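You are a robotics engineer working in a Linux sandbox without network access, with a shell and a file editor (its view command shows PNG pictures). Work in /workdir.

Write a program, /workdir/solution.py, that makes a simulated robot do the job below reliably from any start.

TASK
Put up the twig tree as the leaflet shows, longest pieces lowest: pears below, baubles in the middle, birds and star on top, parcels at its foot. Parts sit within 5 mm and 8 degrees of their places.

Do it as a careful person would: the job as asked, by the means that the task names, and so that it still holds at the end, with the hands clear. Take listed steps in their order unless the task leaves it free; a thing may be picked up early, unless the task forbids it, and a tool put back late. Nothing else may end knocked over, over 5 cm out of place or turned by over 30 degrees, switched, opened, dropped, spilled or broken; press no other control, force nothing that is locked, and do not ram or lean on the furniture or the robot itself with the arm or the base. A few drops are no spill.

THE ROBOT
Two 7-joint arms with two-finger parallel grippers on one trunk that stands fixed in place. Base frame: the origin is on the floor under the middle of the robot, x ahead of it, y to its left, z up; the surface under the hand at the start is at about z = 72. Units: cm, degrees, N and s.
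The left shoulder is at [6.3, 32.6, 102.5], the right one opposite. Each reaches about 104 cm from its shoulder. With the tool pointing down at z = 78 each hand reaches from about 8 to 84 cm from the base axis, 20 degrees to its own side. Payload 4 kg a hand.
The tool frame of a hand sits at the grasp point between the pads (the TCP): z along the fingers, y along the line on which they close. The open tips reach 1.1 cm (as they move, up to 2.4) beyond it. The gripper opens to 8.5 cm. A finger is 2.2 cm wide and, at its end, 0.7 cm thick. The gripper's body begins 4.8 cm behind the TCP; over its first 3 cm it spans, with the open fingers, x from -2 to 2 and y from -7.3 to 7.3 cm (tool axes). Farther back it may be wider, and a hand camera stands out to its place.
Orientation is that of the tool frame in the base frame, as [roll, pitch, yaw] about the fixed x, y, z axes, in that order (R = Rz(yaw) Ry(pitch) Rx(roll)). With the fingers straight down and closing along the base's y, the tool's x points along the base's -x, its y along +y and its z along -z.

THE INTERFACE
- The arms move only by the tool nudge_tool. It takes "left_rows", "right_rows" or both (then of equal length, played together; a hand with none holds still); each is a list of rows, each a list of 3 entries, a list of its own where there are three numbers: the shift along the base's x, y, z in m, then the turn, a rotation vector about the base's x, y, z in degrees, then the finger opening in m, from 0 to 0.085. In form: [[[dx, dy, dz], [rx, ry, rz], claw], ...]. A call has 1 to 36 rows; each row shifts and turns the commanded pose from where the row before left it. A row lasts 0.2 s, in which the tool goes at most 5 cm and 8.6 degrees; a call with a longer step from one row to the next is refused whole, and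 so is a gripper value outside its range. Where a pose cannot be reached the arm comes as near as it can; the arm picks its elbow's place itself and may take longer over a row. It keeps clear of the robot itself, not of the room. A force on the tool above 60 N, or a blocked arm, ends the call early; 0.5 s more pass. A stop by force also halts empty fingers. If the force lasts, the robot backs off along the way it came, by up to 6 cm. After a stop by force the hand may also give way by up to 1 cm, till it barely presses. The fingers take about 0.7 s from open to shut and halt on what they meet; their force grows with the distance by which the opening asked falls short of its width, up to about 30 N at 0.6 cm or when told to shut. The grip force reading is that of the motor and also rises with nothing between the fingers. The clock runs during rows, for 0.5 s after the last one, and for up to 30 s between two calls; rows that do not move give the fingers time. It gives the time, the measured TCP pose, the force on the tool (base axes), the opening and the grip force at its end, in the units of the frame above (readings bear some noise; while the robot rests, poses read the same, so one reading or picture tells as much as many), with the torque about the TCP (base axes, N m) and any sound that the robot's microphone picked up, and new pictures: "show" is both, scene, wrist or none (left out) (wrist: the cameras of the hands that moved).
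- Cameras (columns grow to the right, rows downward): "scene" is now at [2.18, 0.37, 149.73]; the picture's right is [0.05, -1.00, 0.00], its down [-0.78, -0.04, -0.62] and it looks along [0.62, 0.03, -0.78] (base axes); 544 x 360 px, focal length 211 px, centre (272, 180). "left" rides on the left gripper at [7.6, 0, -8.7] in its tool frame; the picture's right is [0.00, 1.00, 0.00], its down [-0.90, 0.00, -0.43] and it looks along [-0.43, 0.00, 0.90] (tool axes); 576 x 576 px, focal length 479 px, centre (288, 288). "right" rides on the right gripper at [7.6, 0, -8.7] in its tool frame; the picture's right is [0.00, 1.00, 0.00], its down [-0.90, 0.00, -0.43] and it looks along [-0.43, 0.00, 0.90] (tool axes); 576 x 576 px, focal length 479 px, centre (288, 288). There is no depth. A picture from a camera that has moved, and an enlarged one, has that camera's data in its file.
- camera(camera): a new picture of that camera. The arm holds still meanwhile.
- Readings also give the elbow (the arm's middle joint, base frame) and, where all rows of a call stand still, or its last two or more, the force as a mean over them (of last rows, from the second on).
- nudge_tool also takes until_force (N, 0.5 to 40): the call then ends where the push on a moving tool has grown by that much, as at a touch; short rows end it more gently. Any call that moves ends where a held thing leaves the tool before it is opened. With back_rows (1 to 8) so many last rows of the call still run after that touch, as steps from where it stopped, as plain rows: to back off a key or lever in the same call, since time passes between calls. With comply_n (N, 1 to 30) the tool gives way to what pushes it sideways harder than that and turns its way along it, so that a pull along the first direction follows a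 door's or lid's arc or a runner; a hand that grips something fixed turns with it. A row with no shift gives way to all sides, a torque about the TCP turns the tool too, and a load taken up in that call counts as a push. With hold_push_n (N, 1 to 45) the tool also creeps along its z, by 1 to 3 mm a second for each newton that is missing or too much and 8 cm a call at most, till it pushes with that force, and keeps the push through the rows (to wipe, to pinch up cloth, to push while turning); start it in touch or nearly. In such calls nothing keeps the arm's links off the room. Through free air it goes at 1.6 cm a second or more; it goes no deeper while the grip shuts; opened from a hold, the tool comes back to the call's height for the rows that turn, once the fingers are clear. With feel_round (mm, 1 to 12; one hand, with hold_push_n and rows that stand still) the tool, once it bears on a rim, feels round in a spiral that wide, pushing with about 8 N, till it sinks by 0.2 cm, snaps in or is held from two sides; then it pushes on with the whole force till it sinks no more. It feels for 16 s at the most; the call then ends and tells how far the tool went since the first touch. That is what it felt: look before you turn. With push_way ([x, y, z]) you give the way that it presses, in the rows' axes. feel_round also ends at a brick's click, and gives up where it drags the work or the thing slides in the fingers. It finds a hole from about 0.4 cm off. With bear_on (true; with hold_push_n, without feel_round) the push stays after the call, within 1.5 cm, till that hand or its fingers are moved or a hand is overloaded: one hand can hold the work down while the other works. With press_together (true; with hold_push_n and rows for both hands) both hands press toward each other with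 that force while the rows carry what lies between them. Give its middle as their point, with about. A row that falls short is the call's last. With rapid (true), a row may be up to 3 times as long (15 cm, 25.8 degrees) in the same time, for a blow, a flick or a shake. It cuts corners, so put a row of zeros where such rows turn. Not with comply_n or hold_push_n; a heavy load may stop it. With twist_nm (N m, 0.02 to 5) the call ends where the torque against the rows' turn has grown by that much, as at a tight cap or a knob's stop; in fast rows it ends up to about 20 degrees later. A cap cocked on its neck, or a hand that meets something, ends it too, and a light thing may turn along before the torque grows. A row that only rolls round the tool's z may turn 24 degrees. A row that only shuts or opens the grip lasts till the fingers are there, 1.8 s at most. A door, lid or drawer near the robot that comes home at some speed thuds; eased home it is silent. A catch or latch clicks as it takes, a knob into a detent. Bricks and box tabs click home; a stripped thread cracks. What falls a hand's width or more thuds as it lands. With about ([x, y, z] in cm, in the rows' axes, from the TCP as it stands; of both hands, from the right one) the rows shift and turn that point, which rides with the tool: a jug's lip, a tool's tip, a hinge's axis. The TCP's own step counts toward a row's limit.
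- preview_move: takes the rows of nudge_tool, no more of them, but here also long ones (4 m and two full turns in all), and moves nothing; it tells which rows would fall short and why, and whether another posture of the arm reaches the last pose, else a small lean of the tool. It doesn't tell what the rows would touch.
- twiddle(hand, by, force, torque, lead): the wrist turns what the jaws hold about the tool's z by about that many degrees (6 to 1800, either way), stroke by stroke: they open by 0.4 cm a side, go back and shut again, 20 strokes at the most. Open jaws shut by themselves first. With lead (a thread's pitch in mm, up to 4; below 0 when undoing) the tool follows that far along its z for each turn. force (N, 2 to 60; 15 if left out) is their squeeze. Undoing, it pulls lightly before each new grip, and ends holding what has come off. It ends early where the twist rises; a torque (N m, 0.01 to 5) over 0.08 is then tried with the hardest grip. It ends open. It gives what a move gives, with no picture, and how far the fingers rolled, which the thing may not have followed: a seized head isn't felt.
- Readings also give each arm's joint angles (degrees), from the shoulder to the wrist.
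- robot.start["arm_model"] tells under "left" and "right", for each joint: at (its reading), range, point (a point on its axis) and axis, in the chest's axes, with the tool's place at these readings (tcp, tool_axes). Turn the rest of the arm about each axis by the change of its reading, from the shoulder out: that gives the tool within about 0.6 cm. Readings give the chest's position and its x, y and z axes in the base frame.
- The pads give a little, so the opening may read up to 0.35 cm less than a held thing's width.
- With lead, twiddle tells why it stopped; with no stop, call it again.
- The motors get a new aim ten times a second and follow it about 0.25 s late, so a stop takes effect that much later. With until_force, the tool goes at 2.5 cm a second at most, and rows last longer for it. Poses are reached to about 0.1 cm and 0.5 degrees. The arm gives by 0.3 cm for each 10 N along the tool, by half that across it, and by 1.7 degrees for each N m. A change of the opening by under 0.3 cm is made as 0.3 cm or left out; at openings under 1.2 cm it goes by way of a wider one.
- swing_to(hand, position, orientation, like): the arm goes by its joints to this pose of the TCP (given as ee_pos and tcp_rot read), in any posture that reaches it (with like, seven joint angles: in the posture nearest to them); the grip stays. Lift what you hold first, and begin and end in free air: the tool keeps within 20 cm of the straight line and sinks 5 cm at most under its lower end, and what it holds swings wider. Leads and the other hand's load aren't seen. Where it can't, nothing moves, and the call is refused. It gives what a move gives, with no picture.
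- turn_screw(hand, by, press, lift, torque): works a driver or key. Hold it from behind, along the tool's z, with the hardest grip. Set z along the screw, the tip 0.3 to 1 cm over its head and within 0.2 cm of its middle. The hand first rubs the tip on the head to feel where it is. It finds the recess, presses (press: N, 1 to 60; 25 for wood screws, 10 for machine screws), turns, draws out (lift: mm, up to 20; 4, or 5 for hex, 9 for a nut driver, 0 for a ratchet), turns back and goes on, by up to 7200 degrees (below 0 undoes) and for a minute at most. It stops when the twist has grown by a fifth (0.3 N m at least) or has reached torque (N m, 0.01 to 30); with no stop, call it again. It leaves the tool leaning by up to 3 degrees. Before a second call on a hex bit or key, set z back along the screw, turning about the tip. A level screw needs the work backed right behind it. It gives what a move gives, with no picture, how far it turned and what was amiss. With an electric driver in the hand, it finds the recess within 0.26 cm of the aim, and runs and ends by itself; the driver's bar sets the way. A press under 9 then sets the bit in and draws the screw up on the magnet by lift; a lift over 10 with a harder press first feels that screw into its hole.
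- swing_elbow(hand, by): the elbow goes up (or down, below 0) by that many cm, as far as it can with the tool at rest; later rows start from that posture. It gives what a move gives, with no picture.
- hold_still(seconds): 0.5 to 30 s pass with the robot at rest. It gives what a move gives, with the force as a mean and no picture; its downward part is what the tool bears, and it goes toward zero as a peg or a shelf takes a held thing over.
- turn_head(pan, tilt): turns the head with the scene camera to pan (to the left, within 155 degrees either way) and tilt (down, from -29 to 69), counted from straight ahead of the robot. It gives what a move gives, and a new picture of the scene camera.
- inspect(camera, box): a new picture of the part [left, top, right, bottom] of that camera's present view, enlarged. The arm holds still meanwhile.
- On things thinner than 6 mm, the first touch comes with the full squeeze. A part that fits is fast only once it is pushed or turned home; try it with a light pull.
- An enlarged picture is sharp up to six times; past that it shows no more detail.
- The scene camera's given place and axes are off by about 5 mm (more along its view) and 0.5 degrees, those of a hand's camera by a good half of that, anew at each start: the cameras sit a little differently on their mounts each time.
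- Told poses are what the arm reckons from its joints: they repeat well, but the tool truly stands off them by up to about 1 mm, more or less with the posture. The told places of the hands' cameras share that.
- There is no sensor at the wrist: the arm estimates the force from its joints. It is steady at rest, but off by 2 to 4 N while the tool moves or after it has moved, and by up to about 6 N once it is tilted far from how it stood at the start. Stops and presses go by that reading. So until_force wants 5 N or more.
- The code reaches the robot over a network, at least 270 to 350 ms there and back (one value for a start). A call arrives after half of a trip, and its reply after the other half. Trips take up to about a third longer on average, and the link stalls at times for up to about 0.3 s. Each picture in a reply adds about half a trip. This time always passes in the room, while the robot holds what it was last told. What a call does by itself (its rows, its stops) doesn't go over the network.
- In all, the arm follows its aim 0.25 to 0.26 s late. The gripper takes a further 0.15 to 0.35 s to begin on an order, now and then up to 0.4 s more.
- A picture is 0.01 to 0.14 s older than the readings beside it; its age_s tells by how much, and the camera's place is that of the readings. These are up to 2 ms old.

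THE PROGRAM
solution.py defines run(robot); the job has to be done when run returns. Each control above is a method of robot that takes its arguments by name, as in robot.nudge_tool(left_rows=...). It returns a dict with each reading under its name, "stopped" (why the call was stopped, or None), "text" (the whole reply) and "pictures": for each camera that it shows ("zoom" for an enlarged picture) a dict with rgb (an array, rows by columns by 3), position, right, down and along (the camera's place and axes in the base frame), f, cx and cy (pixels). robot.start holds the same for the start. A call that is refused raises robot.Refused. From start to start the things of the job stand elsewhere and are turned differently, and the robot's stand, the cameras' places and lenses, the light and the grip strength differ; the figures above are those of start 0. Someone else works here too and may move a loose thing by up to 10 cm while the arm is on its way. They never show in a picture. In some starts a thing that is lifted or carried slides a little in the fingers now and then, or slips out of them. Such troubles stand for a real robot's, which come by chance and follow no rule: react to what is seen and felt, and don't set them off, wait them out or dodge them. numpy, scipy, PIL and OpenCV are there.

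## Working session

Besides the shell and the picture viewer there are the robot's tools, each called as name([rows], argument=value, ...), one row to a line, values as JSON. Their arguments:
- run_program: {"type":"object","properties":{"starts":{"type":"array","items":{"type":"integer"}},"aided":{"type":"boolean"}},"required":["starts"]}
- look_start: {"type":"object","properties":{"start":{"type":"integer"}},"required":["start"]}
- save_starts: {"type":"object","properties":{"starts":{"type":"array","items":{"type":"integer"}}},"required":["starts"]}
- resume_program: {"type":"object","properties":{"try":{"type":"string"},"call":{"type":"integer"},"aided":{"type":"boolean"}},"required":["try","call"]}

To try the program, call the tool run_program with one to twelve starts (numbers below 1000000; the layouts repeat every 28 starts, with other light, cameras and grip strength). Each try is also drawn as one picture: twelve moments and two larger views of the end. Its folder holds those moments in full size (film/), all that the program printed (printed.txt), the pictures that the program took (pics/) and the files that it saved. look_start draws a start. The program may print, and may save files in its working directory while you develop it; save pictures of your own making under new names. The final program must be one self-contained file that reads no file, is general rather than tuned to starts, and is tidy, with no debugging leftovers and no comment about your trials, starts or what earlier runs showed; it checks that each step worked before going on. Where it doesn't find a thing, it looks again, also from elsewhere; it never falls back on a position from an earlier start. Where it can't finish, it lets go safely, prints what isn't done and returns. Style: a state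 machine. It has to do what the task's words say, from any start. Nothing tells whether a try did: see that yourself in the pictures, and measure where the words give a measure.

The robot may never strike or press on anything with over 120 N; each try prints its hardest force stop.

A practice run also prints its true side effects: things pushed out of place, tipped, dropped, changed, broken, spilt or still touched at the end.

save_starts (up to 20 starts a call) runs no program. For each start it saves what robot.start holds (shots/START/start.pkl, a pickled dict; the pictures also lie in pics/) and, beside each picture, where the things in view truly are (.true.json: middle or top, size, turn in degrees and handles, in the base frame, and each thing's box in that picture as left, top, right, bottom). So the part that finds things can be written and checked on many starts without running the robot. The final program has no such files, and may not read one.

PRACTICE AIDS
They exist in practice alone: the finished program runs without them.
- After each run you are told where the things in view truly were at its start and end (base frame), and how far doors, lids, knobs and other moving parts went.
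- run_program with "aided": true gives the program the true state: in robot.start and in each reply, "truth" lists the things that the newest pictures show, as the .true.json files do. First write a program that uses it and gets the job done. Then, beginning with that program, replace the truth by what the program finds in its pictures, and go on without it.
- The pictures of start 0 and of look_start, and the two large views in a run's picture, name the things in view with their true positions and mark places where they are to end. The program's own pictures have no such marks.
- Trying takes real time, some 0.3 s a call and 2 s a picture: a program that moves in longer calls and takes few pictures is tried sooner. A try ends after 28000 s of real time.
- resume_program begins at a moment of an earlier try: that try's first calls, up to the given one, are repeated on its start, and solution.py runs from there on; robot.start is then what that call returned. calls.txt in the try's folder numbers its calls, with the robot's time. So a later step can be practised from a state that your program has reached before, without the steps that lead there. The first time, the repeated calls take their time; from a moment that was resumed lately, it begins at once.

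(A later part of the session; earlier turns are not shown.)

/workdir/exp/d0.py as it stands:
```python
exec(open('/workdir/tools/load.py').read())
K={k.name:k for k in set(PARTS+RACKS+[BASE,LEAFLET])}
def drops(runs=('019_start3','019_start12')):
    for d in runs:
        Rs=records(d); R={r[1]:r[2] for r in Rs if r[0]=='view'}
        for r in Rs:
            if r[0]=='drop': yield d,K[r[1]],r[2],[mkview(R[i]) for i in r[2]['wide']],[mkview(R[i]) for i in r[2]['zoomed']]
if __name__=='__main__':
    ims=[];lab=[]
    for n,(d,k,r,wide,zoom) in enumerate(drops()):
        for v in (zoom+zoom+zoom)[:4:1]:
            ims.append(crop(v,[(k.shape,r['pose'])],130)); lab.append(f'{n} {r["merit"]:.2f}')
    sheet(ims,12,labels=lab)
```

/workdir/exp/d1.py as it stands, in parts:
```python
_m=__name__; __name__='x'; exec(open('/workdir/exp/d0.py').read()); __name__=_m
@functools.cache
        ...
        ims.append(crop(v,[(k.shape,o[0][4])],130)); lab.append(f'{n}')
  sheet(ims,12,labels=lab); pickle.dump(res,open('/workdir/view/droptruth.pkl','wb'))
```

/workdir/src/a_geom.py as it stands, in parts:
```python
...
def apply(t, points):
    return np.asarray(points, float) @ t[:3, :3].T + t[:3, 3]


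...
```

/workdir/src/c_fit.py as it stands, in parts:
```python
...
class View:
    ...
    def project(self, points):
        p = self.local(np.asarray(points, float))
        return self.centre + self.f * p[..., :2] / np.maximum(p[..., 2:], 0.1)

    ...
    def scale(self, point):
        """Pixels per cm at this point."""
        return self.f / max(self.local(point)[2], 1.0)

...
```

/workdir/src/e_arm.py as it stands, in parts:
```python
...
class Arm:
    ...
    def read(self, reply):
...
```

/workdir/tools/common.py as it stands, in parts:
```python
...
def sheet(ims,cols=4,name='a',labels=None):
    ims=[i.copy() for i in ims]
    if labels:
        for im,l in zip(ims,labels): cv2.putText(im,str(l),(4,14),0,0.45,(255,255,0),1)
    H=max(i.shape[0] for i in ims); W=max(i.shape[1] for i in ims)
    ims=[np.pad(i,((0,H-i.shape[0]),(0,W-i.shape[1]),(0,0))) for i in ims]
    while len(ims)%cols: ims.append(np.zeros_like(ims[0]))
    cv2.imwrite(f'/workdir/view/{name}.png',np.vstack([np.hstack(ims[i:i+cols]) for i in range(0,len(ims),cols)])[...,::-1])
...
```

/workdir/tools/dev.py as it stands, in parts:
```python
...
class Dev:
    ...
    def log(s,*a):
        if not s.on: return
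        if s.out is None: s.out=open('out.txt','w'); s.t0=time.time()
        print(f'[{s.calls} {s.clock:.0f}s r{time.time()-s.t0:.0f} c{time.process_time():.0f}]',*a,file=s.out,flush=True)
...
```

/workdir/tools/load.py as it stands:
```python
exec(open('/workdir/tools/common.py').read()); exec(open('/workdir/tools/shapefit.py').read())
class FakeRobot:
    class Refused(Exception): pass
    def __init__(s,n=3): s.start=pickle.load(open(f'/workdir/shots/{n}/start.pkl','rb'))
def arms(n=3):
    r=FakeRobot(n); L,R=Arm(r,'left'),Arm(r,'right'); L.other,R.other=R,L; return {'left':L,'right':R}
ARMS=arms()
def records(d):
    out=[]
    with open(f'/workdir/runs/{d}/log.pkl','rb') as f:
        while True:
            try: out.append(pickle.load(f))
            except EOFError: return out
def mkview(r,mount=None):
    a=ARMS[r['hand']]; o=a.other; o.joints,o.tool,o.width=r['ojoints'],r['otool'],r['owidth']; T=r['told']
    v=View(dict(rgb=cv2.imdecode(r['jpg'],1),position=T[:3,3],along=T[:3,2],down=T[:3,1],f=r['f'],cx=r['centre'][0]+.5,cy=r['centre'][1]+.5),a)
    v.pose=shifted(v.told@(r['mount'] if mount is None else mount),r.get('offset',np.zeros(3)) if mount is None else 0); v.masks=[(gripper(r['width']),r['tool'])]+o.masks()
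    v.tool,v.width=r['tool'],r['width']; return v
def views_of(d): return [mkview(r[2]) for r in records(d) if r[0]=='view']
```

View /workdir/view/a.png

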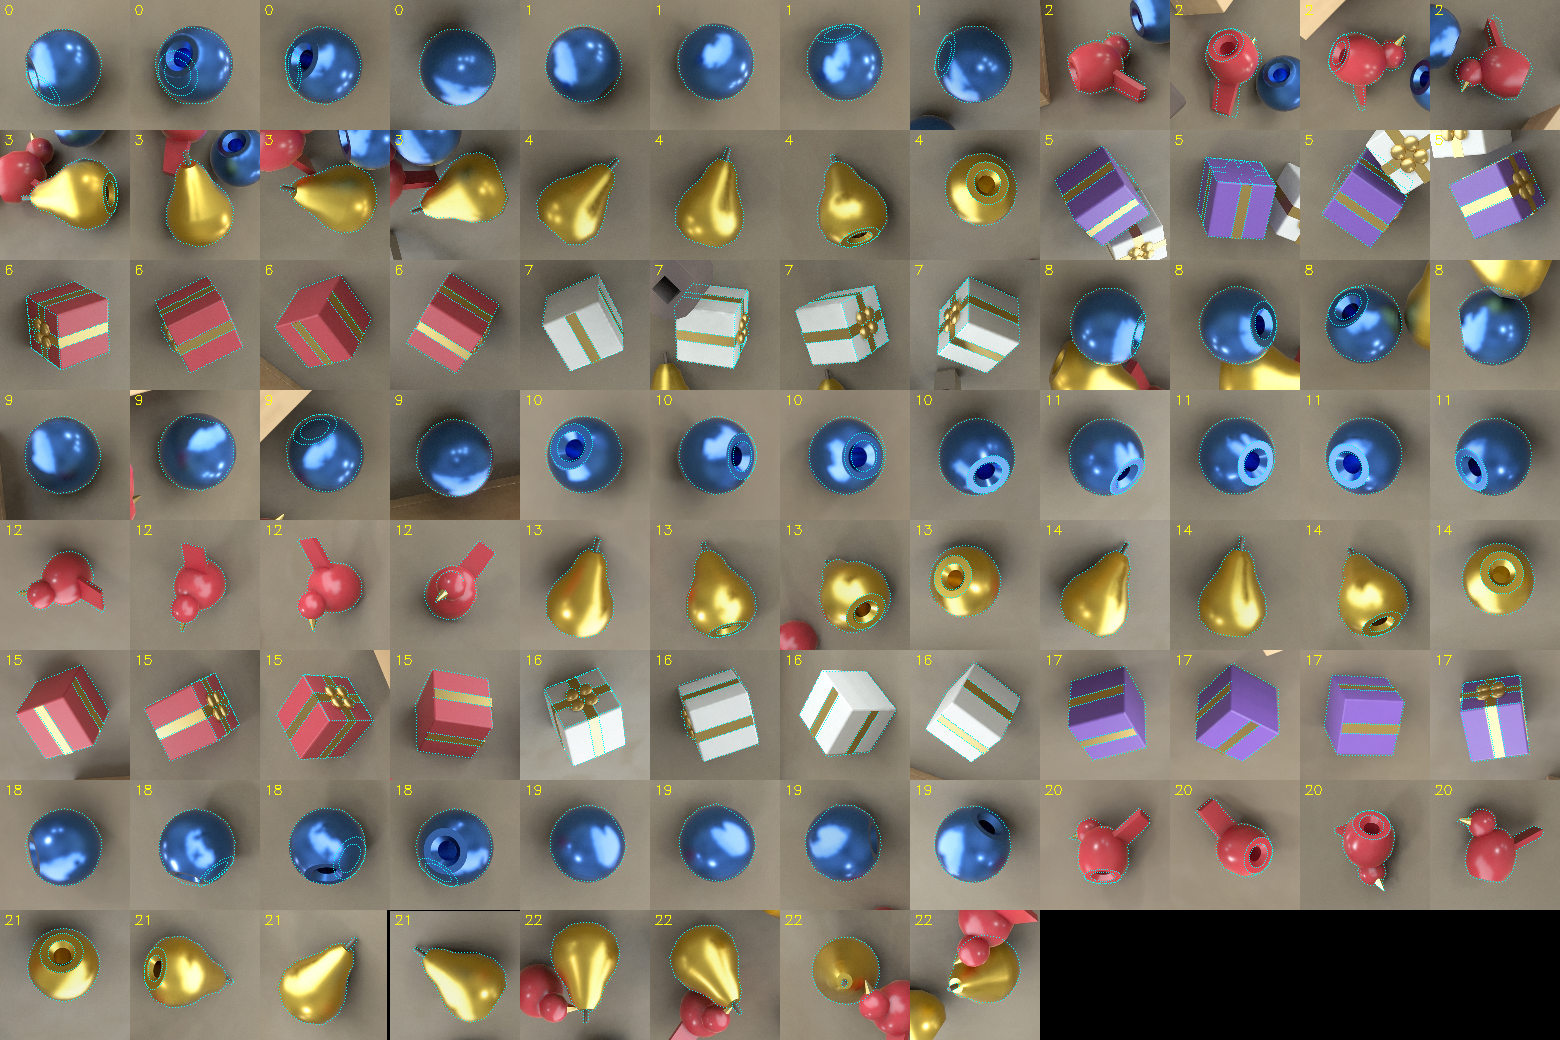

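```bash
cd /workdir && cat > exp/d2.py <<'EOF'
_m=__name__; __name__='x'; exec(open('/workdir/exp/d0.py').read()); __name__=_m
res=pickle.load(open('/workdir/view/droptruth.pkl','rb'))
ims=[];lab=[]
for n,(d,k,r,wide,zoom) in enumerate(drops()):
    if k.name!='bauble': continue
    c=apply(res[n],(0,0,1.05))
    for v in (zoom+zoom)[:4]+wide[:2]:
        sz=110; rr=1.6*v.scale(c); p=v.project(c); s=sz/(2*rr)
        M=np.array([[s,0,sz/2-s*p[0]],[0,s,sz/2-s*p[1]]])
        im=cv2.warpAffine(cv2.GaussianBlur(v.rgb,(0,0),0.8),M,(sz,sz),flags=cv2.INTER_AREA)
        L=np.log(im.astype(np.float32)+4); h=L[...,2]-L[...,1]
        yy,xx=np.mgrid[:sz,:sz]; m=np.hypot(xx-sz/2,yy-sz/2)<1.15*sz/3.2
        h-=np.median(h[m])
        ims+= [im,np.repeat(np.clip(100+h*150,0,255).astype(np.uint8)[...,None],3,2)]; lab+=[n,f'{h[m].max():.2f}']
sheet(ims,12,labels=lab)
EOF
python3 exp/d2.py
```

```text
(no output)
```

View /workdir/view/a.png

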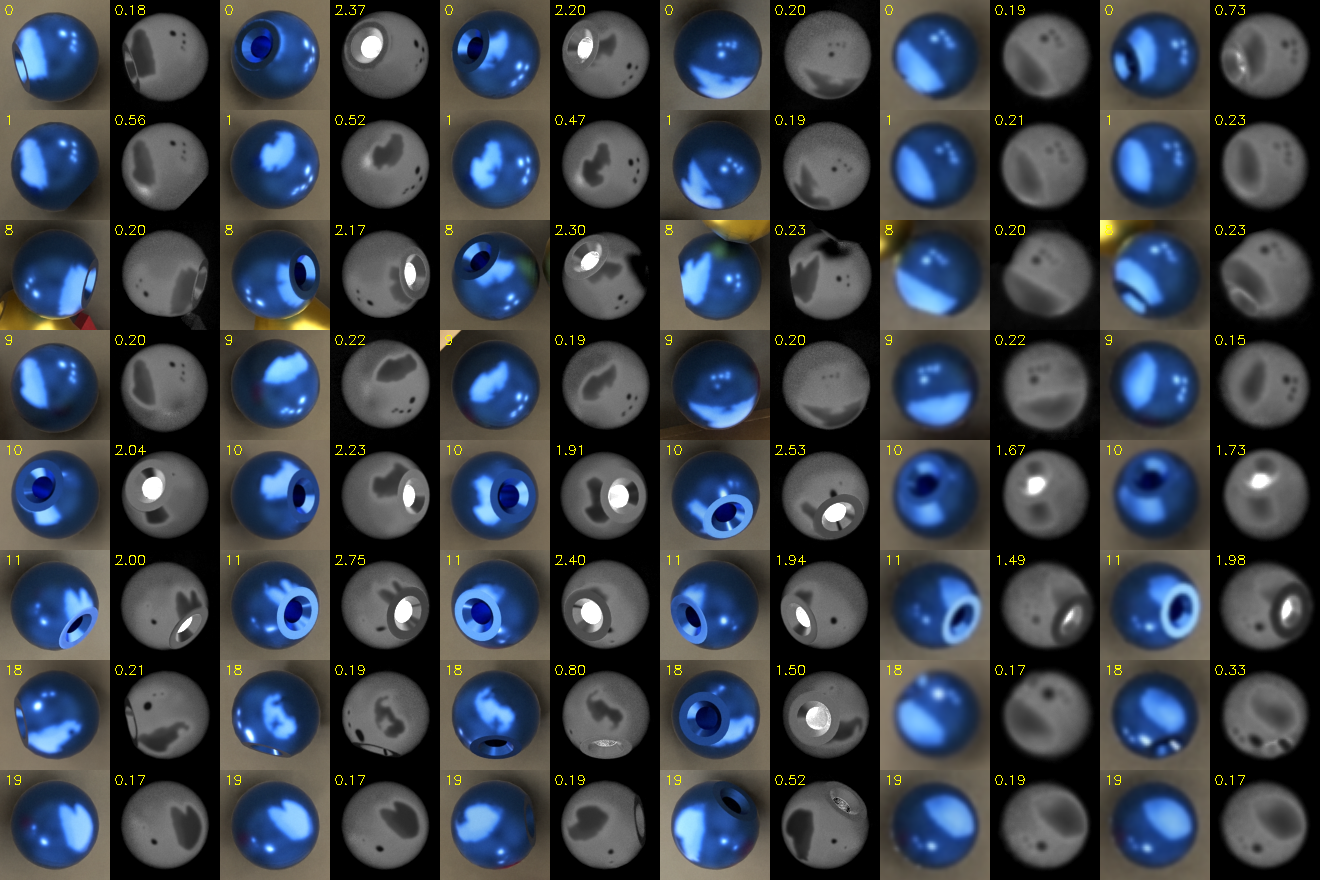

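```bash
cd /workdir && wc -l src/*.py && cat src/a_geom.py src/b_kit.py
```

```text
   238 src/a_geom.py
   360 src/b_kit.py
   310 src/c_fit.py
   271 src/d_find.py
   255 src/e_arm.py
   138 src/f_route.py
   101 src/g_scene.py
   331 src/h_plan.py
   422 src/i_work.py
   236 src/j_job.py
  2662 total
"""Puts up the twig tree.

The hands' cameras survey the table, and shape models of the kit are fitted to their pictures. Each part is then
picked up, handed over or laid anew if need be, lined up over its place while the other hand watches, pushed home
and checked. `Job`, at the end of this file, is the state machine that runs it all.
"""

import collections
import enum
import functools
import heapq
import itertools
from typing import NamedTuple

import cv2
import numpy as np
from scipy import ndimage
from scipy.spatial import ConvexHull
from scipy.spatial.distance import cdist
from scipy.spatial.transform import Rotation

cv2.setNumThreads(1)


class Trouble(Exception):
    """A step did not work out."""


# ---------------------------------------------------------------------------
# Geometry. Lengths are in cm, angles in degrees; a pose is a 4 x 4 matrix.
# ---------------------------------------------------------------------------

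EX, EY, EZ = np.eye(3)


def unit(v):
    v = np.asarray(v, float)
    return v / np.maximum(np.linalg.norm(v, axis=-1, keepdims=True), 1e-12)


def turn(rotvec):
    """Rotation matrix of a rotation vector in degrees."""
    return cv2.Rodrigues(np.radians(np.asarray(rotvec, float)))[0]


def turn_vector(rot):
    return Rotation.from_matrix(rot).as_rotvec(degrees=True)


def angle(a, b):
    """Angle between two directions."""
    return float(np.degrees(np.arccos(np.clip(unit(a) @ unit(b), -1, 1))))


def swing_between(a, b):
    """The rotation vector of the least turn that takes direction a to direction b."""
    return unit(np.cross(a, b) + 1e-9 * np.cross(a, (0.6, 0.8, 0))) * angle(a, b)


def pose(at=(0, 0, 0), rot=None):
    t = np.eye(4)
    t[:3, 3] = at
    if rot is not None:
        t[:3, :3] = rot
    return t


def yawed(yaw, at=(0, 0, 0)):
    return pose(at, turn(EZ * yaw))


def inv(t):
    return pose(-t[:3, :3].T @ t[:3, 3], t[:3, :3].T)


def apply(t, points):
    return np.asarray(points, float) @ t[:3, :3].T + t[:3, 3]


def shifted(t, by):
    return pose(t[:3, 3] + by, t[:3, :3])


def backed(tools, by):
    """These poses, drawn back along their z axes."""
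    return tools @ pose((0, 0, -by))


def frame(z, y):
    """Rotation with this z axis and a y axis as near to y as can be."""
    z = unit(z)
    x = unit(np.cross(y, z))
    return np.column_stack([x, np.cross(z, x), z])


def gap(a, b):
    """Distance and angle between two poses."""
    cos = (np.trace(a[:3, :3].T @ b[:3, :3]) - 1) / 2
    return float(np.linalg.norm(a[:3, 3] - b[:3, 3])), float(np.degrees(np.arccos(np.clip(cos, -1, 1))))


def yaw_of(t):
    return float(np.degrees(np.arctan2(t[1, 0], t[0, 0])))


def levelled(t, pivot=(0, 0, 0)):
    """The pose, set upright about one of its points."""
    return pose(apply(t, pivot), turn(swing_between(t[:3, 2], EZ)) @ t[:3, :3]) @ pose(-np.array(pivot, float))


def wrap(degrees):
    return (degrees + 180.0) % 360.0 - 180.0


def bearing(azimuth, elevation=0.0):
    a, e = np.radians([azimuth, elevation])
    return np.array([np.cos(a) * np.cos(e), np.sin(a) * np.cos(e), np.sin(e)])


def directions(count):
    """Unit vectors spread evenly over the sphere."""
    k = np.arange(count) + 0.5
    z = 1 - 2 * k / count
    a = k * np.pi * (3 - np.sqrt(5))
    return np.column_stack([np.sqrt(1 - z * z) * np.cos(a), np.sqrt(1 - z * z) * np.sin(a), z])


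def farthest(points, count):
    """So many of the points, spread as widely as can be."""
    spans, chosen = np.full(len(points), np.inf), [0]
    while len(chosen) < min(count, len(points)):
        spans = np.minimum(spans, np.linalg.norm(points - points[chosen[-1]], axis=1))
        chosen.append(spans.argmax())
    return points[chosen]


def ring(radius, z, count=24, x=0.0):
    a = np.arange(count) * 2 * np.pi / count
    return np.column_stack([x + radius * np.cos(a), radius * np.sin(a), np.full(count, z)])


def square(half, z, x=0.0, y=0.0):
    return np.array([[x - half, y - half, z], [x + half, y - half, z],
                     [x + half, y + half, z], [x - half, y + half, z]])


def box(low, high, rounding=0.0):
    low, high = np.add(low, rounding), np.subtract(high, rounding)
    corners = np.array(list(itertools.product(*zip(low, high))))
    if not rounding:
        return corners
    signs = np.array(list(itertools.product((-1, 1), repeat=3)))
    octant = unit([p for p in itertools.product((0, 1), repeat=3) if any(p)])
    return (corners[:, None] + rounding * signs[:, None] * octant).reshape(-1, 3)


def ball(centre, radius, count=80):
    return np.add(centre, radius * directions(count))


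def rod(a, b, radius_a, radius_b, count=12):
    rot = frame(np.subtract(b, a), (0.0, 1.0, 0.001))
    return np.vstack([a + ring(radius_a, 0, count) @ rot.T, b + ring(radius_b, 0, count) @ rot.T])


def lathe(profile, count=24, x=0.0):
    """Points of a body turned about z from (radius, z) pairs."""
    return np.vstack([ring(r, z, count, x) for r, z in profile])


def rim(loop, normal=EZ):
    """The sides of a closed loop, as marks on a face with this normal."""
    return [(a, b, normal) for a, b in zip(loop, np.roll(loop, -1, axis=0))]


class Shape:
    """A rigid thing: convex solids, each (points, paint), and marks, each (end, end, face normal).

    The `blind` solids cover what is behind them but show no edges; the `frail` ones give way to a touch.
    """

    def __init__(self, solids, marks=(), blind=(), frail=()):
        self.solids = [np.asarray(points, float) for points, _ in solids]
        self.paints = np.array([paint for _, paint in solids])
        self.marks = np.array(marks, float).reshape(-1, 3, 3)
        self.blind = set(blind)
        self.firm = [k for k in range(len(solids)) if k not in frail]
        self.points = np.vstack(self.solids)
        self.firm_points = np.vstack([self.solids[k] for k in self.firm])
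        self.centre = (self.points.min(0) + self.points.max(0)) / 2
        self.half = np.ptp(self.points, axis=0) / 2
        self.radius = np.linalg.norm(self.points - self.centre, axis=1).max()
        planes = [self._planes(points) for points in self.solids]
        self.first_plane = np.cumsum([0] + [len(p) for p in planes])[:-1]
        self.planes = np.vstack(planes).astype(np.float32)
        self._skins = {}

    @staticmethod
    def _planes(points):
        planes = np.unique(ConvexHull(points).equations.round(3), axis=0)
        if len(planes) > 48:
            normals = np.vstack([directions(42), np.eye(3), -np.eye(3)])
            planes = np.column_stack([normals, -(points @ normals.T).max(0)])
        return planes

    def heights(self, points):
        """How far each point lies outside the firm solids, at least (below 0: inside)."""
        over = self.planes[:, :3] @ np.asarray(points, np.float32).T + self.planes[:, 3:]
        ends = np.r_[self.first_plane, len(over)]
        return np.min([over[ends[k]:ends[k + 1]].max(0) for k in self.firm], axis=0)

    def crossings(self, eye, points):
        """Where the sight lines (0 at the eye, 1 at the points) enter each solid; inf where they miss it."""
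        height = self.planes[:, :3] @ eye.astype(np.float32) + self.planes[:, 3]
        rate = (points - eye).astype(np.float32) @ self.planes[:, :3].T
        rate[np.abs(rate) < 1e-9] = 1e-9
        t = -height / rate
        enter = np.maximum.reduceat(np.where(rate < 0, t, np.float32(0)), self.first_plane, axis=1)
        leave = np.minimum.reduceat(np.where(rate > 0, t, np.float32(1e9)), self.first_plane, axis=1)
        return np.where((0 < enter) & (enter < leave), enter, np.inf)

    def skin(self, spacing):
        """Points spread over the outer surface, about this far apart."""
        if spacing not in self._skins:
            cloud = []
            for points in (self.solids[k] for k in self.firm):
                for a, b, c in points[ConvexHull(points).simplices]:
                    sides = np.linalg.norm([b - c, c - a, a - b], axis=1)
                    a, b, c = np.array([a, b, c])[np.argsort(sides)]
                    along = np.linspace(0, 1, int(sides.max() / spacing * 2) + 2)[:, None, None]
                    across = np.linspace(0, 1, int(sides.min() / spacing * 2) + 2)[None, :, None]
                    cloud.append((a + along * (b - a + across * (c - b))).reshape(-1, 3))
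            cloud = np.vstack(cloud)
            cloud = cloud[np.unique(np.floor(cloud / spacing).astype(int), axis=0, return_index=True)[1]]
            self._skins[spacing] = cloud[self.heights(cloud) > -0.05]
        return self._skins[spacing]


# ---------------------------------------------------------------------------
# The shapes of the kit and of the gripper. A part's origin is the face it is seated on, z is up.
# ---------------------------------------------------------------------------

TABLE, RACK_TOP = 72.0, 74.2
PLAIN, BARK, GOLD, WHITE, RED, BLUE, PURPLE, GREEN, WOOD, BLACK, STEEL, UNSEEN = range(12)
RECESSES = [(-4.8, -3.0), (0.0, -5.6), (4.8, -3.0)]


def peg(half, length):
    """A square peg with a chamfered end: its solid and its marks."""
    corners = square(half, 0.25 - length)
    solid = np.vstack([square(half, 0), corners, square(half - 0.11, -length)])
    return (solid, STEEL), [(c * [1, 1, 0], c, unit(c * [1, 1, 0])) for c in corners]


def base_shape():
    solids = [(lathe([(8.2, 0), (8.2, 1.4)], 48), PLAIN), (lathe([(8.1, 1.4), (8.1, 2.0)], 48), GREEN),
              (lathe([(2.1, 2.0), (2.4, 3.8)], 32), WHITE), (lathe([(2.6, 3.8), (2.6, 5.2)], 32), WHITE)]
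    marks = rim(ring(8.1, 2.0, 48)) + rim(ring(2.6, 5.2, 32)) + rim(square(0.52, 5.2))
    for x, y in RECESSES:
        solids.append((box((x - 1.2, y - 1.2, 1.4), (x + 1.2, y + 1.2, 1.9)), BLACK))
        marks += rim(square(1.27, 2.0, x, y))
    return Shape(solids, marks, blind=(4, 5, 6))


def rack_shape(half_length, half_width):
    top = np.array([[-1, -1, 1], [1, -1, 1], [1, 1, 1], [-1, 1, 1]]) * [half_length, half_width, RACK_TOP - TABLE]
    return Shape([(np.vstack([top, top * [1, 1, 0]]), WOOD)], rim(top))


def leaflet_shape():
    """The leaflet on its stand, its printed side toward -x, with the green plates of its lowest pictures."""
    face = np.array([[0, -21, 0.2], [0, 21, 0.2], [9, 21, 26.5], [9, -21, 26.5]])
    lean = turn(EY * 18.9)
    patches = (-15, 4.9, 1.9, 2.0), (-5, 2.4, 1.6, 0.5), (5, 2.0, 1.1, 0.4), (15, 2.0, 1.1, 0.4)
    plates = [(box((0, y - wide, up - high), (0.1, y + wide, up + high)) @ lean.T, GREEN)
              for y, up, wide, high in patches]
    stand = np.vstack([face, face * [-1, 1, 1] + 18.2 * EX])
    return Shape([(stand, PLAIN)] + plates, rim(face, -lean @ EX), blind=range(1, 5))


def trunk_shape(height):
    end = np.array([2.0 * EX + 0.96 * bearing(a) for a in range(-90, 91, 30)])
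    top = np.vstack([end, -end]) + height * EZ
    foot, creases = peg(0.5, 1.6)
    solids = [(np.vstack([top, top - 1.8 * EZ]), BARK), (lathe([(0.92, 0), (0.92, height - 1.8)], 12), BARK), foot]
    sockets = rim(square(0.52, height)) + rim(square(0.32, height, 2.0)) + rim(square(0.32, height, -2.0))
    return Shape(solids, rim(top) + sockets + creases)


def twig_bends(length):
    return np.array([[0, 0, 0.8], [0.39 * length, 0, 1.0], [0.8 * length, 0, 1.72], [length, 0, 2.7]])


def branch_shape(length):
    bends = twig_bends(length)
    foot, creases = peg(0.3, 1.8)
    solids = [(box((-0.7, -0.65, 0), (0.7, 0.65, 1.5), 0.2), BARK), foot,
              (lathe([(0.41, 2.6), (0.71, 3.3)], 16, length), GOLD),
              (lathe([(0.25, 3.3), (0.25, 4.15), (0.09, 4.4)], 10, length), GOLD)]
    solids += [(rod(a, b, 0.35, 0.35, 10), BARK) for a, b in zip(bends, bends[1:])]
    for fork, berry in ((bends[1], bends[1] + [1.3, 1.4, 0.5]), (bends[2], bends[2] + [1.27, -1.4, 0.5])):
        solids += [(rod(fork, berry, 0.16, 0.16, 6), BARK), (ball(berry, 0.26, 24), WHITE)]
    return Shape(solids, rim(ring(0.71, 3.3, 16, length)) + creases, frail=range(7, 11))


def star_shape():
    foot, creases = peg(0.5, 1.6)
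    solids = [foot, (lathe([(0.9, 0), (0.63, 0.5)], 16), GOLD),
              (lathe([(0.63, 0.5), (0.59, 2), (0.32, 4.2)], 16), GOLD)]
    for ray in range(0, 360, 72):
        corners = [(0, 0, 0.6), (ray - 36, 1.0, 0.5), (ray + 36, 1.0, 0.5), (ray, 2.2, 0.15)]
        solids.append(([5.2 * EZ + r * turn(EY * a) @ EZ + s * t * EY for a, r, t in corners for s in (-1, 1)], GOLD))
    return Shape(solids, creases)


def hollow_foot(radius):
    return rim(ring(radius, 0), -EZ) + rim(ring(0.5, 0), -EZ) + rim(ring(0.3, 0.25, 12), -EZ)


def pear_shape():
    return Shape([(lathe([(0.8, 0), (1.24, 0.4), (1.39, 1.0), (1.24, 1.6), (0.69, 2.5)]), GOLD),
                  (lathe([(0.69, 2.5), (0.55, 3.0), (0.3, 3.3)], 16), GOLD),
                  (lathe([(0.1, 3.3), (0.1, 3.8)], 6), BARK)], hollow_foot(0.8))


def bauble_shape():
    profile = [(0.75, 0), (1.15, 0.45), (1.31, 1.05), (1.14, 1.65), (0.84, 2.05), (0.44, 2.27), (0.05, 2.33)]
    return Shape([(lathe(profile), BLUE)], hollow_foot(0.75))


def bird_shape():
    tail = [(x, s * half, z + t) for x, z, half in ((-0.8, 1.45, 0.45), (-2.0, 2.25, 0.45))
            for s in (-1, 1) for t in (-0.15, 0.15)]
    return Shape([(lathe([(0.77, 0), (1.03, 0.45), (1.06, 0.9), (1.03, 1.3), (0.86, 1.7), (0.42, 2.07)]), RED),
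                  (ball((0.71, 0, 2.2), 0.6), RED), (tail, RED),
                  (rod(np.array([1.2, 0, 2.2]), np.array([1.78, 0, 2.2]), 0.2, 0.02, 6), GOLD)], hollow_foot(0.77))


def parcel_shape(paint):
    bow = [(ball(corner, 0.29, 20), GOLD) for corner in square(0.29, 2.4)]
    marks = rim(square(1.18, 2.4))
    for rot in (turn(EZ * a) for a in range(0, 360, 90)):
        for y in (-0.224, 0.224):
            marks += [(rot @ (0.6, y, 2.4), rot @ (1.2, y, 2.4), EZ),
                      (rot @ (1.2, y, 0), rot @ (1.2, y, 2.4), rot @ EX)]
    return Shape([(box((-1.2, -1.2, 0), (1.2, 1.2, 2.4), 0.04), paint)] + bow, marks)


def finger_tip(width):
    """How far the finger tips reach beyond the TCP at this opening."""
    return np.sqrt(5.66 ** 2 - (width / 2 - 0.6) ** 2) - 3.16


def finger_pair(width, corners):
    """Both fingers' copies of a solid, from (half breadth, out from the pad's face, back from the tip)."""
    return [([(e * x, s * (width / 2 + y), finger_tip(width) - z) for x, y, z in corners for e in (-1, 1)], BLACK)
            for s in (-1, 1)]


def pads(width):
    edge = [(1.1, 3.75), (1.1, 0.5), (1.03, 0.25), (0.85, 0.07), (0.6, 0)]
    return finger_pair(width, [(x, y, z) for x, z in edge for y in (0, 0.66)])


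def finger_shape(reading):
    """The empty fingers as their own camera sees them, at this reading of their opening."""
    width = reading + 0.03
    backing = [(0.69, y, z) for y, z in ((0.5, 3.75), (1.35, 3.75), (1.35, 1.13), (1.15, 0.64), (0.5, 0.64))]
    knuckle = [(1.9, y, z) for y in (-0.1, 3.2) for z in (3.3, 6.0)]
    return Shape(pads(width) + finger_pair(width, backing) + finger_pair(width, knuckle), blind=(4, 5))


@functools.cache
def gripper_shape(width):
    """The whole hand, a little ample behind the fingers."""
    backing = [(0.75, 0.6, 0.6), (0.75, 1.25, 0.6), (0.75, 1.45, 1.1), (1.45, 0.1, 3.75), (1.45, 3.3, 4.4),
               (1.45, 0.1, 5.0)]
    inward, outward, back = 0.6 - width / 2, 6.6 - 0.42 * width, finger_tip(width) + 9.3
    links = [(2.1, 0, 3.6), (2.1, 3.4, 4.4), (2.1, inward, back), (2.1, outward, back), (2.1, outward, back - 3.3)]
    palm = [(x, s * y, z) for x in (-2.1, 2.1) for s in (-1, 1) for y, z in ((2.3, -4.6), (4.4, -8), (4.4, -10.2))]
    body = [palm, lathe([(4.2, -9.9), (4.2, -20)], 10), box((3, -1.7, -13), (10.3, 1.7, -8.72)),
            box((3, -5, -16.6), (8, 5, -13.2)), box((-5.6, -1.7, -12.3), (-2.5, 1.7, -7.6))]
    return Shape(pads(width) + finger_pair(width, backing) + finger_pair(width, links) + [(b, BLACK) for b in body])


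def gripper(width):
    return gripper_shape(round(float(np.clip(width, 0, 8.5)), 1))


# ---------------------------------------------------------------------------
# The kinds of things, how each may be held, and the steps of the leaflet.
# ---------------------------------------------------------------------------

class Hold(NamedTuple):
    """The tool's pose in a thing's frame, the `spot` of the thing that lies between the pads, its width there,
    and the opening with which the fingers come and go. By a `firm` hold a part can be seated.
    A `flush` one is on flat faces, which the pads square up."""

    tool: np.ndarray
    spot: tuple
    width: float
    gape: float
    cost: float
    firm: bool
    flush: bool

    def seen_from(self, change):
        """The same hold in another frame."""
        return self._replace(tool=change @ self.tool, spot=tuple(apply(change, self.spot)))

    def found_at(self, tool):
        """The hold once the tool is known to be here on the thing. The spot moves along to the middle of the pads."""
        middle, across = apply(tool, (0, 0, finger_tip(self.width) - 0.6)), tool[:3, 1]
        return self._replace(tool=tool, spot=tuple(middle + (self.spot - middle) @ across * across))

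    def varied(self, rng):
        """A hold a little off this one. The closing pads will turn and push the thing into line."""
        tilt = pose(self.spot, turn(rng.normal(0, 7, 3))) @ pose(np.negative(self.spot))
        return self._replace(tool=tilt @ self.tool @ pose(rng.normal(0, (0.35, 0.15, 0.15))), firm=False, flush=False)

    def squared(self):
        """The tool's pose as the pads enforce it: the spot midway between them, and flat faces flat on them."""
        rot = self.tool[:3, :3]
        if self.flush:
            rot = turn(swing_between(rot[:, 1], np.round(rot[:, 1]))) @ rot
        return pose(self.spot - rot @ (apply(inv(self.tool), self.spot) * [1, 0, 1]), rot)


def lifted_clear(tools, width, gape, floor):
    """These tool poses, each slid along its pads till the hand stays above a floor."""
    points = np.unique(np.vstack([gripper(width).points, gripper(gape).points]), axis=0)
    ups = tools[..., 2, :3]
    lack = floor - tools[..., 2, 3] - (ups @ points.T - 0.7 * (points[:, 2] < -0.5)).min(-1)
    slide = ups * [1, 0, 1] * (np.maximum(lack, 0) / np.maximum(1 - ups[..., 1] ** 2, 1e-3))[..., None]
    tools = tools.copy()
    tools[..., :3, 3] += (tools[..., :3, :3] @ slide[..., None])[..., 0]
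    return tools


def cover(tools, spots, width):
    """How far inside the pads' outline these spots lie."""
    local = ((spots - tools[..., :3, 3])[..., None, :] @ tools[..., :3, :3])[..., 0, :]
    beyond = np.stack([np.abs(local[..., 0]) - 0.6, local[..., 2] + 0.5 - finger_tip(width)], -1)
    return 0.5 - np.linalg.norm(np.maximum(beyond, 0), axis=-1) - np.minimum(beyond.max(-1), 0)


def pinches(spot, axes, width, depth, cost=0.0, floor=-99.0, firm=True, flush=False):
    """Holds from all round that close along one of the axes, the tips `depth` past the spot but above the floor."""
    ways = [(axis, np.cross(axis, EZ if abs(axis[2]) < 0.9 else EY)) for axis in axes]
    tools = np.array([pose(spot, frame(turn(axis * swing) @ way, axis * flip))
                      for axis, way in ways for swing in range(0, 360, 15) for flip in (1, -1)])
    tools = tools @ pose((0, 0, depth - finger_tip(width)))
    return [Hold(tool, tuple(spot), width, width + play, cost + extra, firm, flush)
            for play, extra in ((1.4, 0), (0.7, 1.2))
            for tool in lifted_clear(tools, width, width + play, floor) if cover(tool, spot, width) > 0.15]


def about(axis, start, step):
    """Closing axes that lie `step` degrees apart round an axis."""
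    return [turn(unit(axis) * roll) @ start for roll in range(0, 180, step)]


def parcel_holds():
    by_the_sides = pinches((0, 0, 1.7), [EY], 2.4, 0.8, floor=0.9, flush=True)
    return by_the_sides + pinches((0, 0, 1.2), [EZ], 2.4, 0.6, 2.0, firm=False)


def stem_holds(heights, width):
    """Holds on the round stem of a trunk piece or of the star, and on its peg."""
    holds = [pinches((0, 0, z), about(EZ, EX, 30), width, 0.65, 2.0, floor=0.25) for z in heights]
    holds += [pinches((0, 0, heights[-1]), about(EZ, EX, 30), width, 0.65, 2.0, firm=False)]
    return sum(holds, []) + pinches((0, 0, -1.1), [EX, EY], 1.0, 0.6, 0.8, firm=False)


def trunk_holds(height):
    return pinches((0, 0, height - 0.8), [EY], 1.92, 0.8, flush=True) + stem_holds(np.arange(0.6, height - 2.5), 1.84)


def star_holds():
    return pinches((0, 0, 4.4), [EY], 1.2, 2.0) + pinches((0, 0, 5.88), [EX], 4.18, 0.9, 1.0) + stem_holds([1.5], 1.2)


def branch_holds(length):
    bends = twig_bends(length)
    holds = pinches((0, 0, 0.85), [EY], 1.3, 0.6, floor=0.28, flush=True)
    holds += pinches((0, 0, -1.1), [EX, EY], 0.6, 0.6, 0.7, firm=False)
    for a, b, cost in zip(bends, bends[1:], (1.5, 0.5, 1.0)):
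        holds += pinches((a + b) / 2, about(b - a, EY, 15), 0.7, 0.65, cost, firm=False)
    return holds + pinches((length, 0, 3.3), about(EZ, EY, 30), 1.42, 0.5, 3.0, firm=False)


def ornament_holds(height, width, skews=(0,)):
    return sum((pinches((0, 0, height), [bearing(90 + skew, lean)], width, 0.7, abs(skew) / 20 + abs(lean) / 5)
                for skew in skews for lean in (0, -10, 10)), [])


class Kind:
    """A sort of thing. `anchor` is (point, paint, width) of a lump to find it by; `folds` is how often it
    repeats in a turn about z (0: it is round); a `flat` one always stands on the table."""

    def __init__(self, name, shape, anchor, holds=(), folds=1, flat=False):
        self.name, self.shape, self.folds, self.flat, self._holds = name, shape, folds, flat, holds
        self.anchor = (np.array(anchor[0], float),) + anchor[1:]
        self.twins = np.array([yawed(360 * k / (folds or 12)) for k in range(folds or 12)])
        probes, paints = [], []
        for points, paint in ((shape.solids[k], shape.paints[k]) for k in shape.firm if shape.paints[k] != PLAIN):
            skin = Shape([(points, paint)]).skin(0.4)
            spread = farthest(skin, int(np.clip(4 * np.linalg.norm(np.ptp(points, axis=0)), 2, 40)))
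            probes += list(spread + 0.2 * unit((points.mean(0) - spread) / np.ptp(points, axis=0) ** 2))
            paints += [paint] * len(spread)
        self.probes, self.probe_paints = np.array(probes, np.float32), np.array(paints)

    def holds(self):
        """The holds in which the hand touches the thing with its pads alone."""
        return [hold for hold in self._holds
                if gripper(hold.width + 0.2).heights(apply(inv(hold.tool), self.shape.skin(0.4))).min() > 0.02]

    def firm_holds(self):
        return [hold for hold in self.holds if hold.firm]

    def rests(self):
        """Turns in which it rests steadily on the table: on its foot, or else on the sides that let it lie lowest."""
        points, solids = self.shape.points, self.shape.solids
        if points[:, 2].min() > -0.01:
            return [np.eye(4)]
        middle = np.average([solid.mean(0) for solid in solids], 0, [ConvexHull(solid).volume for solid in solids])
        faces, downs = ConvexHull(points - middle).equations, []
        for *down, height in faces[np.argsort(-faces[:, 3])]:
            steady = (faces[:, :3] @ down * -height + faces[:, 3]).max() < 1e-3
            if steady and all(angle(down, other) > 40 for other in downs):
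                downs.append(down)
        return [pose(rot=turn(swing_between(down, -EZ))) for down in downs[:4]]

    def apart(self, a, b):
        """How far two poses of this kind differ, in cm at the worst point."""
        probes = self.probes[::4]
        return min(np.linalg.norm(apply(a @ twin, probes) - apply(b, probes), axis=1).max() for twin in self.twins)

    def like(self, place, model):
        """Of the poses that look the same as this one, that which is turned most like the model."""
        if not self.folds:
            return pose(place[:3, 3], frame(place[:3, 2], model[:3, 1]))
        return min(place @ self.twins, key=lambda twin: gap(twin, model)[1])


TRUNK_HEIGHTS = {"long": 6.4, "medium": 5.0, "short": 3.6}
BRANCH_LENGTHS = {"long": 7.9, "medium": 6.0, "short": 4.1}
BASE = Kind("base", base_shape(), ((0, 0, 4.5), WHITE, 3.5),
            pinches((0, 0, 4.5), about(EZ, EX, 15), 5.2, 1.2), flat=True)
RACKS = [Kind("trunk holder", rack_shape(13.5, 3), ((0, 0, 1.8), WOOD, 4), folds=2, flat=True),
         Kind("branch rack", rack_shape(11.5, 4), ((0, 0, 1.8), WOOD, 4), folds=2, flat=True)]
LEAFLET = Kind("leaflet", leaflet_shape(), ((1.6, -15, 4.6), GREEN, 2.5), flat=True)
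PARCELS = [Kind(f"{name} parcel", parcel_shape(paint), ((0, 0, 1.2), paint, 2), parcel_holds(), 4)
           for name, paint in (("red", RED), ("white", WHITE), ("purple", PURPLE))]
TRUNKS = [Kind(f"{name} trunk piece", trunk_shape(height), ((0, 0, height - 0.9), BARK, 1.5), trunk_holds(height), 2)
          for name, height in TRUNK_HEIGHTS.items()]
BRANCHES = [Kind(f"{name} branch", branch_shape(length), ((length, 0, 3.3), GOLD, 0.9), branch_holds(length))
            for name, length in BRANCH_LENGTHS.items()]
STAR = Kind("star", star_shape(), ((0, 0, 5.2), GOLD, 1.5), star_holds(), 2)
ORNAMENTS = [Kind("pear", pear_shape(), ((0, 0, 1.3), GOLD, 1.8), ornament_holds(1.0, 2.76), 0),
             Kind("bauble", bauble_shape(), ((0, 0, 1.1), BLUE, 1.8), ornament_holds(1.05, 2.6), 0),
             Kind("bird", bird_shape(), ((0, 0, 1.2), RED, 1.6), ornament_holds(1.0, 2.1, (0, -25, 25)))]


class Step:
    """A place for a part, `offset` from the part of its parent step; the joint is `depth` deep.
    Steps of the same stage may be taken in any order. `part` is the thing that sits there."""

    def __init__(self, stage, kind, parent=None, offset=None, depth=0.0):
        self.stage, self.kind, self.parent, self.offset, self.depth = stage, kind, parent, offset, depth
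        self.part, self.sound = None, True

    @property
    def place(self):
        return levelled((self.parent.part.pose if self.parent.part else self.parent.place) @ self.offset)

    def takes(self, place):
        """Whether a part at this pose sits in its place. A round ornament whose middle is right is on its spike."""
        middle = pose(self.kind.shape.centre * EZ)
        off, askew = gap(self.kind.like(place, self.place) @ middle, self.place @ middle)
        return off < 0.42 and (askew < 7.5 or not self.kind.folds)


def leaflet_steps():
    """The base, the parcels, three levels of trunk and branches, the star, and then the ornaments."""
    trunk, offset = Step(1, BASE), pose((0, 0, 5.2))
    steps = [trunk] + [Step(2, kind, trunk, pose((x, y, 1.4)), 0.6) for kind, (x, y) in zip(PARCELS, RECESSES)]
    for level, (height, length) in enumerate(zip(TRUNK_HEIGHTS.values(), BRANCH_LENGTHS.values())):
        trunk, offset = Step(3 + 2 * level, TRUNKS[level], trunk, offset, 1.6), yawed(90, (0, 0, height))
        steps.append(trunk)
        for yaw in (0, 180):
            branch = Step(4 + 2 * level, BRANCHES[level], trunk, yawed(yaw) @ pose((2, 0, height)), 1.8)
            steps += [branch, Step(10 + level, ORNAMENTS[level], branch, pose((length, 0, 3.3)), 1.1)]
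    steps.append(Step(9, STAR, trunk, pose((0, 0, TRUNK_HEIGHTS["short"])), 1.6))
    return sorted(steps, key=lambda step: step.stage)
```

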